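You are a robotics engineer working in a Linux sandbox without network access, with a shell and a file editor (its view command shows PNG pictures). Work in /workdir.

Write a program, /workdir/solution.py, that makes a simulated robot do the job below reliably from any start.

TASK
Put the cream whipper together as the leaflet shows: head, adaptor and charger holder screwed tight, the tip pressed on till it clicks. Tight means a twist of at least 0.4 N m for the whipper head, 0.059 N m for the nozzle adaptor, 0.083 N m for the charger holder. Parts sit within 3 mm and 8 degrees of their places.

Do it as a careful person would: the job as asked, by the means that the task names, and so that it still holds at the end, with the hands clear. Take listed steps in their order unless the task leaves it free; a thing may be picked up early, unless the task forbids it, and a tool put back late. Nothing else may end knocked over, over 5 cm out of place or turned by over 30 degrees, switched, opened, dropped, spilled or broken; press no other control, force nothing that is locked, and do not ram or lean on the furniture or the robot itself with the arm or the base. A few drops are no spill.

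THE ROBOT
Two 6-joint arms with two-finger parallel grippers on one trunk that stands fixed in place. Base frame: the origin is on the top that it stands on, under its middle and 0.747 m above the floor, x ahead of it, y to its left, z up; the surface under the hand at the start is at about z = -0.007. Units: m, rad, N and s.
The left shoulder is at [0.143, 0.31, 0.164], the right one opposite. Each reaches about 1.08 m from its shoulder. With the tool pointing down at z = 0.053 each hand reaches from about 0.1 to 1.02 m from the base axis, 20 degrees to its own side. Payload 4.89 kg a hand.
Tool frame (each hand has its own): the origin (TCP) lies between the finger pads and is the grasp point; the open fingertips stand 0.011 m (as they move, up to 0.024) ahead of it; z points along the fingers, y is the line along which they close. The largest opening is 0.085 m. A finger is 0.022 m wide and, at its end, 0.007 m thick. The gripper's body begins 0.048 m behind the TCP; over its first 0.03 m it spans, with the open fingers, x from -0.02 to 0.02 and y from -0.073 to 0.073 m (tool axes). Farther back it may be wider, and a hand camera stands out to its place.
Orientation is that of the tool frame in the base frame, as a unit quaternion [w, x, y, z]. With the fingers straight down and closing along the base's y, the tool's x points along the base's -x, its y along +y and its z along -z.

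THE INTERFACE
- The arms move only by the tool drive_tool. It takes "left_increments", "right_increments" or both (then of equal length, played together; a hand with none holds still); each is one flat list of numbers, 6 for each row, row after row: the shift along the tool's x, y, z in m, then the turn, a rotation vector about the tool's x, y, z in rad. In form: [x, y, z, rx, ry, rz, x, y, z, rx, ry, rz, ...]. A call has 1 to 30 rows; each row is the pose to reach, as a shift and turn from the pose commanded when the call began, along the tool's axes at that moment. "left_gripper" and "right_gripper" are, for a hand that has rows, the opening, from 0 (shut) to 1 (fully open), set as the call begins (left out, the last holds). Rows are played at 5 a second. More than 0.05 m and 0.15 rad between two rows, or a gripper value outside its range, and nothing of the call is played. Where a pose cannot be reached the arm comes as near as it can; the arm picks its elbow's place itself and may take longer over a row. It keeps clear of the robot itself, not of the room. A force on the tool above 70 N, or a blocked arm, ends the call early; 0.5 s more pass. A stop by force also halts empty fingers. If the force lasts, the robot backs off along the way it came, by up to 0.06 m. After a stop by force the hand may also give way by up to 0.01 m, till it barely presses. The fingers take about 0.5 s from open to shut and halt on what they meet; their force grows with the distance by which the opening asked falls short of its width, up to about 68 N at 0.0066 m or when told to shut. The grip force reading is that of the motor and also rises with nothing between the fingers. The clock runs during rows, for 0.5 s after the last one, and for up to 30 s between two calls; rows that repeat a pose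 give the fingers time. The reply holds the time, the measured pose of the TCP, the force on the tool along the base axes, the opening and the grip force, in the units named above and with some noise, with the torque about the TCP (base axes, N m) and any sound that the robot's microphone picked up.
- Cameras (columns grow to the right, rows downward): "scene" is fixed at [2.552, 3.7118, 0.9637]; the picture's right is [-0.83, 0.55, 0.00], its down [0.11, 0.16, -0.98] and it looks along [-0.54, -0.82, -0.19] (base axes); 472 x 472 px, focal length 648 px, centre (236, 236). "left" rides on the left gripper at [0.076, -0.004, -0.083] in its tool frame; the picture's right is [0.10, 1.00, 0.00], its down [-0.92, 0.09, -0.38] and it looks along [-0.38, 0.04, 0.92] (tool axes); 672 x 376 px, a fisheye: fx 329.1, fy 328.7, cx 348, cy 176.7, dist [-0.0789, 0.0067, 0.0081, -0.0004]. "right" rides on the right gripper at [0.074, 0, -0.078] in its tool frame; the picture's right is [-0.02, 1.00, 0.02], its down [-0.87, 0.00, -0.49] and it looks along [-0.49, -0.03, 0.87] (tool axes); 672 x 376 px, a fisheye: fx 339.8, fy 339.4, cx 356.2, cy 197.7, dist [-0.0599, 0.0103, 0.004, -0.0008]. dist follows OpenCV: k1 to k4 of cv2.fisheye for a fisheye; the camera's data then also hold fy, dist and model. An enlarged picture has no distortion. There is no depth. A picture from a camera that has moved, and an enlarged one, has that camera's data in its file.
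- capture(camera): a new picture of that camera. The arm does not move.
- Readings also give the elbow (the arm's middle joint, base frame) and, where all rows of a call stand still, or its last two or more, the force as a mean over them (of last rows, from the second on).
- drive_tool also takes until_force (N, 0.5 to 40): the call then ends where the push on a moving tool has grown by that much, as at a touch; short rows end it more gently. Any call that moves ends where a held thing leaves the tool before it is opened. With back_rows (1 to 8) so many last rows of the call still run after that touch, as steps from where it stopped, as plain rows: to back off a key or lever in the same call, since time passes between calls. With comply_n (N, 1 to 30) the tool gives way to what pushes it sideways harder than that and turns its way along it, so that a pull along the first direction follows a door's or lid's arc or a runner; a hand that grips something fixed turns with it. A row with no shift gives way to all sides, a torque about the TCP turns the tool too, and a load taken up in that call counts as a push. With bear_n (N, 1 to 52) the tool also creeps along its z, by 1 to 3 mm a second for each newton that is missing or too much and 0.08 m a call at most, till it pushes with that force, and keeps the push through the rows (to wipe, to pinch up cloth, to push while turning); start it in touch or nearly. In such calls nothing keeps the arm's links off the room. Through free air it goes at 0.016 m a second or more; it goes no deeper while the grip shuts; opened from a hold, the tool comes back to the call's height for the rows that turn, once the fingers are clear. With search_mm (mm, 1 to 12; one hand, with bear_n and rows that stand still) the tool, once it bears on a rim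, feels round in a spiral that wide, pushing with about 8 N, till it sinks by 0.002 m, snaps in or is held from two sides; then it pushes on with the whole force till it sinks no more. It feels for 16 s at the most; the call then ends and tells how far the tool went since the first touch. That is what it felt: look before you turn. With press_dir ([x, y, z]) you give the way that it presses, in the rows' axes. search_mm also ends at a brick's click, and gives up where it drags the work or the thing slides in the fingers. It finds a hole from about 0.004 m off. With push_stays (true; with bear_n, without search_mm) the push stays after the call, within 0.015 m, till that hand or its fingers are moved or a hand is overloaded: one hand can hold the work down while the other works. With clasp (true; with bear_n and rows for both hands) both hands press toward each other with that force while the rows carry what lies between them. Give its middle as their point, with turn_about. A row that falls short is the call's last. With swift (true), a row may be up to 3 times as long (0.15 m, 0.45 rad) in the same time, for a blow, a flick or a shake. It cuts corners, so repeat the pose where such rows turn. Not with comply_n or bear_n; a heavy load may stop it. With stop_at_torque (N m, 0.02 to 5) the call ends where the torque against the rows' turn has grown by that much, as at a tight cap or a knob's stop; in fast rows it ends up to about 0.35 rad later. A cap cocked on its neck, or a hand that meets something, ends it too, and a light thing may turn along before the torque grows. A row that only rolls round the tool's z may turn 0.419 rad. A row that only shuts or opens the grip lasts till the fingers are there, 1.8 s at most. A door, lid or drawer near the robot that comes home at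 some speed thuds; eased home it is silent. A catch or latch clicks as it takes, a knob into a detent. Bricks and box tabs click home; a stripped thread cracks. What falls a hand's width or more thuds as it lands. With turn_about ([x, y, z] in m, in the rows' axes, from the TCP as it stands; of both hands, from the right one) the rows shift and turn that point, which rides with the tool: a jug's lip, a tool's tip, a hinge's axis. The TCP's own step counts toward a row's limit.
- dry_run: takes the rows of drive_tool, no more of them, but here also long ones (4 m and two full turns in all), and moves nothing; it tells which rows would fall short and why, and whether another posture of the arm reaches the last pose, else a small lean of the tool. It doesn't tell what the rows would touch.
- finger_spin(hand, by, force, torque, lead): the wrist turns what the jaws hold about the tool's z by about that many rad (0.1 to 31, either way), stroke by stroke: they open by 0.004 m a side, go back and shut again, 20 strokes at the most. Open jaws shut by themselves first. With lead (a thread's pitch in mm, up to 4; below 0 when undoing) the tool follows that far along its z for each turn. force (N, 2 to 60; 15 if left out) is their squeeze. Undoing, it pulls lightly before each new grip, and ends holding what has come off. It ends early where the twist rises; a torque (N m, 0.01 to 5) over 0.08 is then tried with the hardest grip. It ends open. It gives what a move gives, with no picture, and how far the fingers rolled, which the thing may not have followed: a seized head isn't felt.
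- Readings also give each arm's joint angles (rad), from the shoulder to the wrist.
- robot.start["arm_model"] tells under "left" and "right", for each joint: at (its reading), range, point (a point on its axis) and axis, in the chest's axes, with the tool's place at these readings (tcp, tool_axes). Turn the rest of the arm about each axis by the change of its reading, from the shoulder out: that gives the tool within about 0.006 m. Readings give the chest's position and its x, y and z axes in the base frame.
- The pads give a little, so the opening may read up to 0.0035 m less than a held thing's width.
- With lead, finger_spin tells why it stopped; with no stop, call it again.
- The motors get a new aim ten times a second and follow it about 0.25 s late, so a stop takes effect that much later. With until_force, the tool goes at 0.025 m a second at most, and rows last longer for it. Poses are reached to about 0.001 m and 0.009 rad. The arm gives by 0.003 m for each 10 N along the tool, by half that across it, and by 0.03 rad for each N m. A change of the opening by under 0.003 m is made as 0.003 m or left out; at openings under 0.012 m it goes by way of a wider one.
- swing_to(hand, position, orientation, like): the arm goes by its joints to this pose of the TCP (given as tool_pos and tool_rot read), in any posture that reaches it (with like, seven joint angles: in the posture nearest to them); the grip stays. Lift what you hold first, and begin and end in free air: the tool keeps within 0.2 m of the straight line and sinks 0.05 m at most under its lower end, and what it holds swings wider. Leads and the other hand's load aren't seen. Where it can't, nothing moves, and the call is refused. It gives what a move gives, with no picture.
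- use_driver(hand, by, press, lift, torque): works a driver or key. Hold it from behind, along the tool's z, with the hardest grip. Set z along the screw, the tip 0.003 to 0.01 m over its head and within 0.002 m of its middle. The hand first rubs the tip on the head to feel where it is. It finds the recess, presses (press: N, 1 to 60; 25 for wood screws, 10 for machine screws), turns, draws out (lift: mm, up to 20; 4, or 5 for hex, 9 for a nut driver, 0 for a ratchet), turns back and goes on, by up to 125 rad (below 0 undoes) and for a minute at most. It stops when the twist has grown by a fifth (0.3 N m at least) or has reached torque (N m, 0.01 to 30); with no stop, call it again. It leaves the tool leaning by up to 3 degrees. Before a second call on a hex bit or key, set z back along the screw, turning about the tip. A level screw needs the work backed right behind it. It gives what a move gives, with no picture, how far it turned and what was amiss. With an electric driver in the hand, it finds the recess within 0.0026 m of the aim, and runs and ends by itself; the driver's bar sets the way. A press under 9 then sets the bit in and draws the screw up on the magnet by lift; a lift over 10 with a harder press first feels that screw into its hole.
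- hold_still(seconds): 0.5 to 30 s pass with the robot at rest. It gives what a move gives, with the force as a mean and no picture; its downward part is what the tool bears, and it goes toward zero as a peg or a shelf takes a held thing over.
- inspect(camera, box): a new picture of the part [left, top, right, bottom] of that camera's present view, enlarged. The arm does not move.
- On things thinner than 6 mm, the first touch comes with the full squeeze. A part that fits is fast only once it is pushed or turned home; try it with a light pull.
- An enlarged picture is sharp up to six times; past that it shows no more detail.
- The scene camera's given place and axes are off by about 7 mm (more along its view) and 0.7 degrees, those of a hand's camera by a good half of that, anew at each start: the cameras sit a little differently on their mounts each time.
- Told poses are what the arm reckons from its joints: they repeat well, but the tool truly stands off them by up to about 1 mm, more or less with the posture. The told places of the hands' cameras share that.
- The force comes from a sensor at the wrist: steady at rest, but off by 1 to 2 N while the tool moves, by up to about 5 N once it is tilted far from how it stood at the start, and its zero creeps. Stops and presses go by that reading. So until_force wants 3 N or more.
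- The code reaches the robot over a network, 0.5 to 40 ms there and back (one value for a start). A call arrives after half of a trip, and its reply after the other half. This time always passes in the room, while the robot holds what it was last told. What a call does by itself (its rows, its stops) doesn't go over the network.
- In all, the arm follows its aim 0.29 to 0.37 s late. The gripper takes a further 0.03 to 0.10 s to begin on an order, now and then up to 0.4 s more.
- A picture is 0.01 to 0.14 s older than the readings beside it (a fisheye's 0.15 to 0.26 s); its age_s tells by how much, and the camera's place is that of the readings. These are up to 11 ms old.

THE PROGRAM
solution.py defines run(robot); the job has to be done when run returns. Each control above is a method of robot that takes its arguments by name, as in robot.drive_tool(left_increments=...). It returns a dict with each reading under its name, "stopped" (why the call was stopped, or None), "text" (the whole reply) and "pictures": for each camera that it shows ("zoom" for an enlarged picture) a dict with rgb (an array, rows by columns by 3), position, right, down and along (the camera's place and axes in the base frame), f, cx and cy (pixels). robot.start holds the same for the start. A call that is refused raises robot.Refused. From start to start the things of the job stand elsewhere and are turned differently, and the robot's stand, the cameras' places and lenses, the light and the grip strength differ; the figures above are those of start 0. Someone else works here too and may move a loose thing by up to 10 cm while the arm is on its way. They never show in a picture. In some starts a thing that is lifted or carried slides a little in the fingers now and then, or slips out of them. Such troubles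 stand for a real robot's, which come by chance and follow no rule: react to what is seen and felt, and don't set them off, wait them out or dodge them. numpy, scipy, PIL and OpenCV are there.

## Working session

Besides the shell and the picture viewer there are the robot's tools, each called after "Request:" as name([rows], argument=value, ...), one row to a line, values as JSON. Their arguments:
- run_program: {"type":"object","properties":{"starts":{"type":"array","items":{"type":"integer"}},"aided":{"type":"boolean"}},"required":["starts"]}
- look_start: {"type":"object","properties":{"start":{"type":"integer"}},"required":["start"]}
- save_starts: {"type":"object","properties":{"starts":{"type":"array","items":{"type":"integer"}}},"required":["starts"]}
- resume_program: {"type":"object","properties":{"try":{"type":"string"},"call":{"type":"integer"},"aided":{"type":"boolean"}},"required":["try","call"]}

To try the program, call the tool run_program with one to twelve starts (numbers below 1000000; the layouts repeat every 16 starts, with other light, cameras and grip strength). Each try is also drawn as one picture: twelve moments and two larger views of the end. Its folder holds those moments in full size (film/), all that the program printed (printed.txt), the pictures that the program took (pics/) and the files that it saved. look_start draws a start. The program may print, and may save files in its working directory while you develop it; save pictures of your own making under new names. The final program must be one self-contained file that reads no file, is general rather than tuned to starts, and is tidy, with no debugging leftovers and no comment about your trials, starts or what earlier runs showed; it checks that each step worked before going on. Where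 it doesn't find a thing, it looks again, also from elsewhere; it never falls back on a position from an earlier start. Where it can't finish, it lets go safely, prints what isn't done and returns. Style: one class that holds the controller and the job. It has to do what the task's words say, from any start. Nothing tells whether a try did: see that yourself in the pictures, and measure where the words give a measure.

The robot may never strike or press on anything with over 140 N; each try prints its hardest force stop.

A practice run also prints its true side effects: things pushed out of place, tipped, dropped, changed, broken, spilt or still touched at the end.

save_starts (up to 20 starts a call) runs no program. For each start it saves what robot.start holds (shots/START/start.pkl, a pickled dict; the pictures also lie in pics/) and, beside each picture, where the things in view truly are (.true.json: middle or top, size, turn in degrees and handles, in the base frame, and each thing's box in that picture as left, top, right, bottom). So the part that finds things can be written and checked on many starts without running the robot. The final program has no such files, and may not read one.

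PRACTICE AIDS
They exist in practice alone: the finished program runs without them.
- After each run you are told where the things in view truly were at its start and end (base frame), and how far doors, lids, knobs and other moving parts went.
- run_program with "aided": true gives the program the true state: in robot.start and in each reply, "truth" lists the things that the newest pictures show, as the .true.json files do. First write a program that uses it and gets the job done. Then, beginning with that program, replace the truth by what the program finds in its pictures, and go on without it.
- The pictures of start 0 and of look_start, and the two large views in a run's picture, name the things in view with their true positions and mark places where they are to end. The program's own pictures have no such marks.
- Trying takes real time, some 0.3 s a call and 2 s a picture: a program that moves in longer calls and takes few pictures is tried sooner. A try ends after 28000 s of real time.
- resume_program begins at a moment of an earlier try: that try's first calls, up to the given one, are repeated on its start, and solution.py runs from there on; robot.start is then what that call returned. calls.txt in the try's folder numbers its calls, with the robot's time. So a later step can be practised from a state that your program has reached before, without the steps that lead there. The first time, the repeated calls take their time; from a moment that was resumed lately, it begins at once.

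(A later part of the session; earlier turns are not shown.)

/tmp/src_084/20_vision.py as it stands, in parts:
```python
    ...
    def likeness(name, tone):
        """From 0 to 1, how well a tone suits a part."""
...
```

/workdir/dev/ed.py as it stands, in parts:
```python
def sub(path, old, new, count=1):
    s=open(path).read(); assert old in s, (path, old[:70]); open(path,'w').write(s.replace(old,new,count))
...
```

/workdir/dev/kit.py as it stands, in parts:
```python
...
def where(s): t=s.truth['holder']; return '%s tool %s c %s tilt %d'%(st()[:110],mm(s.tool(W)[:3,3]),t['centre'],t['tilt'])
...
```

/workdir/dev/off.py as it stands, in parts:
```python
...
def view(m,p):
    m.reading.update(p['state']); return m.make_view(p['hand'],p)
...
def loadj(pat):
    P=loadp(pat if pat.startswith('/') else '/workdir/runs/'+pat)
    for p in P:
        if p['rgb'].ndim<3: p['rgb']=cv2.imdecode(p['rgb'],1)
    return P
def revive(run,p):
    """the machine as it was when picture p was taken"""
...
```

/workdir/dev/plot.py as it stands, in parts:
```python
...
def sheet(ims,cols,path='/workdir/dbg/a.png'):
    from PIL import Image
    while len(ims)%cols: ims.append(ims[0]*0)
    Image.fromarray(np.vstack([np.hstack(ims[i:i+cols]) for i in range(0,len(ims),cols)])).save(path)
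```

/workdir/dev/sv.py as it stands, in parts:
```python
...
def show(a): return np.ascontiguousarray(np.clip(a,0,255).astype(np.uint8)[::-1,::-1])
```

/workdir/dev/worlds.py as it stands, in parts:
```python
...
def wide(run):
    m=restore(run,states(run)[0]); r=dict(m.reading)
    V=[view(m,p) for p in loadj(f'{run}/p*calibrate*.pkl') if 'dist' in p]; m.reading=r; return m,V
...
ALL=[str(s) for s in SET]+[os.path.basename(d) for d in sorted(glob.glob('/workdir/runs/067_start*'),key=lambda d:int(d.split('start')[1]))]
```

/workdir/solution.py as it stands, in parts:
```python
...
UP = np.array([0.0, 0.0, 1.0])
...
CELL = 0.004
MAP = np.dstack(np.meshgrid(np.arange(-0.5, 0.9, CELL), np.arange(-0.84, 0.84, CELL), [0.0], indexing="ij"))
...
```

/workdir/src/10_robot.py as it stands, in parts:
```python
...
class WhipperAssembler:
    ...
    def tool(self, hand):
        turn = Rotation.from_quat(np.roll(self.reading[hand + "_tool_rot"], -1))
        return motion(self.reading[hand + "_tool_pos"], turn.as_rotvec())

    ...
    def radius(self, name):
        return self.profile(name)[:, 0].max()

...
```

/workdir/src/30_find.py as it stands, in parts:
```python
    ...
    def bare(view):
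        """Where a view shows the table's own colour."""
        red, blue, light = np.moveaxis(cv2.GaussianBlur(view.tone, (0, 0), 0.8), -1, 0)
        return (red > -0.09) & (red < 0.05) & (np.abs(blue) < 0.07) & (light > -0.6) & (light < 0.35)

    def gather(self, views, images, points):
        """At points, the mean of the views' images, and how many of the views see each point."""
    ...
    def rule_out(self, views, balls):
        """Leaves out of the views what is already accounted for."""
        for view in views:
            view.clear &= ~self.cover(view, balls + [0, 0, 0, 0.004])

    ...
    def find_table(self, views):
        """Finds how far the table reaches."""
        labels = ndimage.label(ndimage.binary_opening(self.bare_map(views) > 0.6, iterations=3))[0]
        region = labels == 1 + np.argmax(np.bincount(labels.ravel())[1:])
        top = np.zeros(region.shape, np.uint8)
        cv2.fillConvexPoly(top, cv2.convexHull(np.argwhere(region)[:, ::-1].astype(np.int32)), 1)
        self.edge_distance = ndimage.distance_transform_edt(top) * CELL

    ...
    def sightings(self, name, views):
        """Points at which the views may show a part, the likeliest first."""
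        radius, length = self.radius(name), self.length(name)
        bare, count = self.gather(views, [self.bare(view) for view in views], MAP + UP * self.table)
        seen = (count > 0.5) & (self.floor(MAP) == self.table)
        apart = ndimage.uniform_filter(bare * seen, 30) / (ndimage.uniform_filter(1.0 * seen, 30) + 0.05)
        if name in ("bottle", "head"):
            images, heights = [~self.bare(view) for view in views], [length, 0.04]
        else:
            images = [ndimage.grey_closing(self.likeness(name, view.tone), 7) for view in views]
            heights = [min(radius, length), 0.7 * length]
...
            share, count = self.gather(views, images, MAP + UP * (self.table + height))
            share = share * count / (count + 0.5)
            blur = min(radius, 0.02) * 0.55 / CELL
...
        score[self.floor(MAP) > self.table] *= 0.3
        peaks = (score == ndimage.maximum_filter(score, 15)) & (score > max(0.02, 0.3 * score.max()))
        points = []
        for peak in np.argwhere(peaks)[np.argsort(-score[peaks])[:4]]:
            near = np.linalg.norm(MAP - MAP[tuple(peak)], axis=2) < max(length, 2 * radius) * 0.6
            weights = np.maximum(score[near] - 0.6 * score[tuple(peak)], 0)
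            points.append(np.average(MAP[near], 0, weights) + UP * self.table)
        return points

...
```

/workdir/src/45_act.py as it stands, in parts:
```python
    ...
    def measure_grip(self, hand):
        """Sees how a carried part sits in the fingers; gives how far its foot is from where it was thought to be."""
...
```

```bash
cd /workdir/dev && export OMP_NUM_THREADS=1 OPENBLAS_NUM_THREADS=1; cat > /tmp/e.py <<'E'
exec(open('ed.py').read())
sub(F,'''        if name in ("bottle", "head"):
            images, heights = [~self.bare(view) for view in views], [length, 0.04]
        else:
            images = [ndimage.grey_closing(self.likeness(name, view.tone), 7) for view in views]
            heights = [min(radius, length), 0.7 * length]
        scores = []
        for height, weight in zip(heights, (1, 0.7)):
            share, count = self.gather(views, images, MAP + UP * (self.table + height))
            share = share * count / (count + 0.5)
            blur = min(radius, 0.02) * 0.55 / CELL
            scores.append(weight * (ndimage.gaussian_filter(share, blur) - ndimage.gaussian_filter(share, 3 * blur + 4)))
        score = np.max(scores, 0) * np.minimum(apart, 0.6) * (self.edge_distance > 0)
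''','''        if name in ("bottle", "head"):
            images, heights = [~self.bare(view) for view in views], [length, 0.04]
        else:
            images = [ndimage.grey_closing(self.likeness(name, view.tone), 7) for view in views]
            heights = [min(radius, length), 0.7 * length]
        scores, counts = [], []
        for height in heights:
            share, count = self.gather(views, images, MAP + UP * (self.table + height))
            share = share * count / (count + 0.5)
            blur = min(radius, 0.02) * 0.55 / CELL
            scores.append(ndimage.gaussian_filter(share, blur) - ndimage.gaussian_filter(share, 3 * blur + 4))
            counts.append(count)
        score = np.maximum(scores[0], scores[1] * np.where(counts[0] < 0.5, 1.2, 0.7))
        score *= np.minimum(apart, 0.6) * (self.edge_distance > 0)
''')
E
cp ../src/30_find.py /tmp/30_find_before.py; python3 /tmp/e.py; cat > /tmp/a.py <<'E'
exec(open('worlds.py').read())
for run in ALL[10:]:
    m,V=wide(run); P=m.parts; m.parts={}; m.find_table(V); m.rule_out(V,m.leaflet); S=m.sightings('bottle',V)
    print(run,[int(np.linalg.norm((s-P['bottle'][:3,3])[:2])*1e3) for s in S])
    if run.endswith('100'):
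        ims=[]
        for h in (.015,.04,.13):
            sh,c=m.gather(V,[~m.bare(v) for v in V],MAP+UP*(m.table+h)); ims.append(show(np.dstack([sh*255,sh*255,c*60])))
        ims.append(show(np.dstack([m.edge_distance>0]*3)*255)); sheet([cv2.resize(i,None,fx=1.5,fy=1.5) for i in ims],2)
E
python3 - < /tmp/a.py & cat > /tmp/b.py <<'E'
exec(open('worlds.py').read())
for run in ALL[10:]:
  for p in loadj(f'{run}/p*measure_grip*'):
    m=revive(run,p); h=p['hand']; g=m.held[h]; g.squash=p['state'][h+'_grip_width']/2/m.radius('gasket') if g.name=='gasket' else 1; v=view(m,p); m.zoom_on=lambda *a:v
    if g.name in('bottle','head','gasket'): continue
    fp=m.fit_part; out=[]; b=v.tool@g.frame
    def fit(*a,**k): r=fp(*a,**k); out.append('%.2f/%+.0f/t%.0f'%(r[1],np.degrees((Rotation.from_matrix(r[0][:3,:3]@b[:3,:3].T).as_rotvec()@v.tool[:3,1])),np.degrees(np.arccos(r[0][2,2])))); return r
    m.fit_part=fit
    try: m.measure_grip(h)
    except RuntimeError: continue
    print(run[9:],p['calls'],g.name,*out,'true',p['truth'][g.name]['tilt'])
E
python3 - < /tmp/b.py > /tmp/b.txt; wait; cat /tmp/b.txt
```

```text
067_start96 [585, 112, 6, 463]
067_start98 [273, 2, 371, 396]
067_start99 [7, 82, 649, 495]
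067_start100 [499, 435, 543, 233]
067_start101 [713, 16, 406, 488]
067_start102 [553, 705, 22, 36]
067_start103 [4, 474, 106, 585]
067_start104 [617, 259, 26, 28]
067_start105 [625, 8, 173, 428]
067_start107 [687, 870, 8, 262]
067_start108 [257, 2, 364, 283]
067_start110 [716, 16, 67, 232]
98 354 piston 0.45/-1/t1 0.44/-1/t1 0.44/-1/t1 0.45/-1/t1 true 0
98 357 piston 0.44/-0/t0 0.43/-0/t0 0.44/-0/t0 0.44/-0/t0 true 1
98 393 adaptor 0.39/+1/t89 0.39/+1/t89 0.39/+1/t89 0.39/+2/t88 true 90
98 397 adaptor 0.40/+0/t1 0.40/+2/t2 0.40/+1/t1 0.41/+2/t2 true 0
98 446 charger 0.52/+1/t1 0.52/+1/t1 0.51/+1/t1 0.52/+1/t1 true 0
98 449 charger 0.36/+0/t0 0.36/+0/t0 0.36/-0/t0 0.11/+10/t10 true 1
98 481 holder 0.55/+1/t90 0.55/+1/t91 0.55/+0/t90 0.33/+18/t107 true 90
98 485 holder 0.72/-0/t0 0.72/-0/t0 0.72/-0/t0 0.72/+0/t0 true 1
99 536 piston 0.43/-1/t1 0.43/-1/t1 0.43/-1/t1 0.43/-1/t1 true 0
99 539 piston 0.45/+0/t1 0.45/-0/t1 0.45/-0/t1 0.45/+0/t1 true 1
99 576 adaptor 0.33/-3/t87 0.34/-3/t87 0.34/-3/t87 0.33/+1/t91 true 90
99 580 adaptor 0.35/-6/t7 0.35/-6/t7 0.35/-6/t7 0.32/-2/t2 true 3
99 583 adaptor 0.34/-0/t0 0.34/-0/t0 0.34/-0/t0 0.34/+0/t0 true 3
99 686 charger 0.51/+0/t1 0.51/+1/t1 0.21/-10/t10 0.51/+1/t1 true 0
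99 689 charger 0.28/+0/t0 0.27/+1/t1 0.16/-12/t11 0.12/+9/t9 true 1
100 377 piston 0.42/-1/t0 0.42/-1/t1 0.41/-1/t1 0.42/-1/t1 true 0
100 380 piston 0.45/-0/t0 0.45/-0/t0 0.45/-0/t0 0.45/-0/t0 true 0
100 403 adaptor 0.29/-5/t85 0.32/-12/t78 0.31/-12/t78 0.27/+2/t92 true 90
100 406 adaptor 0.28/-0/t89 0.32/+4/t94 0.29/-8/t82 0.32/+4/t94 true 95
100 436 adaptor 0.35/-3/t87 0.35/-3/t87 0.35/-3/t87 0.35/-3/t87 true 90
100 440 adaptor 0.36/+0/t0 0.37/+0/t0 0.36/+0/t0 0.36/+0/t0 true 3
100 489 charger 0.33/+1/t1 0.34/+1/t2 0.18/-6/t6 0.34/+2/t2 true 0
100 492 charger 0.33/+0/t0 0.34/+0/t0 0.13/-9/t9 0.33/+0/t0 true 1
100 524 holder 0.25/+1/t89 0.26/+1/t89 0.15/-5/t96 0.16/+17/t73 true 90
100 528 holder 0.27/+2/t2 0.28/+2/t2 0.16/-10/t10 0.21/+17/t17 true 1
100 531 holder 0.27/-0/t0 0.27/-0/t0 0.16/-9/t9 0.12/+14/t14 true 2
100 626 tip 0.31/-0/t90 0.31/-1/t91 0.16/-9/t99 0.28/+0/t90 true 89
100 630 tip 0.34/+2/t2 0.34/+2/t3 0.24/-11/t11 0.35/+3/t3 true 1
101 322 piston 0.29/-0/t0 0.29/-1/t1 0.29/-1/t1 0.29/-1/t1 true 0
101 325 piston 0.31/+0/t0 0.32/-0/t0 0.32/-0/t0 0.32/+0/t0 true 1
101 357 adaptor 0.39/+0/t90 0.39/+0/t90 0.39/+0/t90 0.39/+0/t90 true 90
101 361 adaptor 0.45/-0/t0 0.45/-0/t0 0.45/-0/t0 0.45/+1/t1 true 0
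101 412 charger 0.40/+1/t1 0.42/+1/t1 0.15/-7/t7 0.41/+2/t2 true 0
101 415 charger 0.35/-0/t0 0.36/+0/t0 0.35/+0/t0 0.09/+10/t10 true 1
101 446 holder 0.34/+7/t83 0.34/+7/t83 0.25/+7/t83 0.24/+17/t73 true 83
101 449 holder 0.27/+0/t0 0.27/-0/t0 0.13/-25/t25 0.41/+22/t22 true 1
101 535 tip 0.32/+1/t89 0.32/+0/t90 0.28/+0/t90 0.32/+1/t89 true 89
101 538 tip 0.31/-0/t91 0.31/-0/t91 0.29/-1/t91 0.31/-0/t90 true 90
101 568 tip 0.28/-0/t90 0.29/-0/t90 0.17/-7/t97 0.14/+4/t86 true 89
101 573 tip 0.32/-0/t0 0.32/-0/t0 0.14/-27/t27 0.22/+5/t5 true 1
102 286 piston 0.41/-0/t1 0.41/-0/t1 0.41/-0/t1 0.41/-0/t1 true 0
102 289 piston 0.42/-0/t0 0.42/-0/t0 0.42/-0/t0 0.42/-0/t0 true 1
102 320 adaptor 0.36/-0/t90 0.40/+1/t89 0.39/+1/t89 0.40/+1/t89 true 90
102 324 adaptor 0.40/+0/t0 0.44/+1/t1 0.44/+1/t1 0.44/+1/t1 true 1
102 327 adaptor 0.44/+0/t0 0.45/+0/t0 0.44/+0/t0 0.45/+0/t0 true 1
102 371 charger 0.26/+1/t1 0.26/+2/t1 0.11/-17/t17 0.26/+2/t2 true 0
102 375 charger 0.21/+0/t0 0.21/+0/t0 0.10/-13/t13 0.08/+9/t9 true 1
102 408 holder 0.26/-0/t90 0.30/+6/t84 0.28/+2/t88 0.31/+11/t79 true 90
102 412 holder 0.37/+1/t1 0.38/+2/t1 0.37/+2/t1 0.37/+2/t1 true 0
102 512 tip 0.44/+1/t90 0.44/+1/t90 0.38/-3/t94 0.44/+1/t90 true 89
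102 516 tip 0.40/-0/t0 0.40/-0/t0 0.38/-3/t3 0.40/+0/t0 true 1
104 461 piston 0.39/-1/t1 0.39/-1/t1 0.39/-1/t1 0.39/-1/t1 true 0
104 464 piston 0.40/-0/t0 0.40/-0/t0 0.40/-0/t0 0.40/-0/t0 true 1
104 488 adaptor 0.39/+0/t90 0.39/+0/t90 0.39/+0/t90 0.39/+0/t90 true 90
104 491 adaptor 0.38/+0/t90 0.38/-0/t90 0.38/-0/t90 0.38/+0/t90 true 90
104 573 adaptor 0.30/-1/t90 0.30/-1/t90 0.30/-1/t90 0.30/-1/t90 true 90
104 577 adaptor 0.33/-0/t0 0.33/-0/t0 0.33/-0/t0 0.33/-0/t0 true 1
104 620 charger 0.41/+0/t1 0.42/+1/t1 0.14/-29/t29 0.42/+1/t1 true 0
104 623 charger 0.33/+0/t0 0.32/+1/t1 0.17/-9/t9 0.12/+8/t9 true 0
104 658 holder 0.38/+1/t89 0.38/+1/t89 0.38/+1/t89 0.37/+3/t87 true 90
104 662 holder 0.30/+0/t0 0.30/+0/t0 0.30/+0/t0 0.27/+8/t8 true 0
104 758 tip 0.36/+0/t90 0.36/+0/t90 0.35/-3/t87 0.35/+0/t90 true 89
104 762 tip 0.33/+0/t0 0.33/+0/t0 0.33/+0/t0 0.33/+0/t0 true 1
108 482 piston 0.42/-1/t0 0.42/-1/t0 0.42/-1/t0 0.42/-1/t0 true 0
108 485 piston 0.44/+0/t0 0.44/+0/t0 0.44/-0/t0 0.44/+0/t0 true 1
108 516 adaptor 0.34/+1/t89 0.34/+1/t89 0.35/-4/t94 0.34/+1/t89 true 90
108 520 adaptor 0.37/+0/t0 0.38/+0/t0 0.36/-2/t2 0.37/+0/t0 true 1
108 567 charger 0.07/-1/t91 0.55/+20/t69 0.23/-15/t105 0.49/+22/t67 true 62
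108 571 charger 0.42/+3/t3 0.42/+3/t3 0.21/-7/t7 0.45/+24/t24 true 24
108 639 charger 0.56/-1/t91 0.55/-2/t92 0.51/-2/t91 0.55/-1/t91 true 90
108 643 charger 0.51/-1/t1 0.50/-1/t1 0.49/-1/t1 0.51/-0/t1 true 1
108 667 holder 0.33/-1/t89 0.35/+0/t91 0.33/-1/t89 0.32/+1/t91 true 90
108 670 holder 0.33/+1/t91 0.34/+1/t91 0.27/-19/t71 0.35/+2/t92 true 91
108 701 holder 0.23/+0/t90 0.25/+2/t87 0.21/-1/t91 0.26/+7/t83 true 90
108 705 holder 0.38/+1/t1 0.38/+1/t1 0.31/-2/t2 0.33/+4/t4 true 0
108 1057 tip 0.61/-2/t88 0.61/-2/t88 0.61/-2/t88 0.54/-2/t88 true 89
108 1061 tip 0.54/+0/t0 0.54/+0/t0 0.53/-0/t0 0.34/-1/t1 true 1
110 366 piston 0.40/-0/t1 0.40/-0/t1 0.40/-0/t1 0.40/-0/t1 true 0
110 369 piston 0.40/-0/t0 0.40/-0/t0 0.40/-0/t0 0.40/-0/t0 true 1
110 444 adaptor 0.39/+2/t87 0.40/+3/t87 0.40/+2/t87 0.40/+3/t87 true 90
110 477 adaptor 0.36/+4/t86 0.36/+4/t86 0.35/+0/t90 0.36/+4/t86 true 90
110 511 adaptor 0.37/+4/t86 0.37/+4/t86 0.39/+4/t87 0.37/+4/t86 true 89
110 515 adaptor 0.35/+0/t90 0.39/-1/t91 0.39/-1/t91 0.35/+0/t90 true 93
110 541 adaptor 0.38/+4/t86 0.37/+4/t86 0.37/+4/t86 0.37/+4/t86 true 90
110 545 adaptor 0.37/+0/t90 0.37/+0/t90 0.37/+0/t90 0.37/+0/t90 true 94
110 571 adaptor 0.36/+4/t86 0.36/+5/t85 0.39/+4/t86 0.36/+5/t85 true 89
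110 574 adaptor 0.37/+0/t90 0.37/+0/t90 0.39/-1/t90 0.36/+1/t89 true 93
110 599 adaptor 0.37/+4/t86 0.37/+4/t86 0.34/+1/t89 0.37/+4/t86 true 89
110 602 adaptor 0.35/+0/t90 0.35/+0/t90 0.38/-1/t91 0.35/+0/t90 true 94
110 627 adaptor 0.45/+1/t89 0.45/+1/t89 0.45/+1/t89 0.45/+1/t89 true 89
110 630 adaptor 0.45/-0/t90 0.45/-0/t90 0.45/-0/t90 0.45/-0/t90 true 90
110 653 adaptor 0.42/-1/t91 0.40/+3/t87 0.42/-1/t91 0.40/+3/t87 true 90
110 657 adaptor 0.42/-0/t90 0.42/-0/t90 0.41/-0/t90 0.38/+4/t86 true 88
110 680 adaptor 0.40/+2/t88 0.40/+2/t88 0.33/-4/t94 0.40/+2/t88 true 90
110 684 adaptor 0.40/+0/t90 0.40/+0/t90 0.34/-6/t96 0.40/+0/t90 true 92
110 707 adaptor 0.40/+0/t90 0.40/+0/t90 0.40/+0/t90 0.40/+0/t90 true 90
110 710 adaptor 0.39/-0/t90 0.39/-0/t90 0.39/-0/t90 0.39/+0/t90 true 90
110 735 adaptor 0.46/+0/t90 0.46/+0/t90 0.46/+0/t90 0.46/+0/t90 true 90
110 738 adaptor 0.46/-0/t90 0.46/-0/t90 0.46/-0/t90 0.46/-0/t90 true 90
110 771 adaptor 0.33/+1/t89 0.33/+1/t89 0.33/+1/t89 0.32/-1/t91 true 90
110 776 adaptor 0.37/-0/t0 0.37/-0/t0 0.37/-0/t0 0.37/-0/t0 true 1
```

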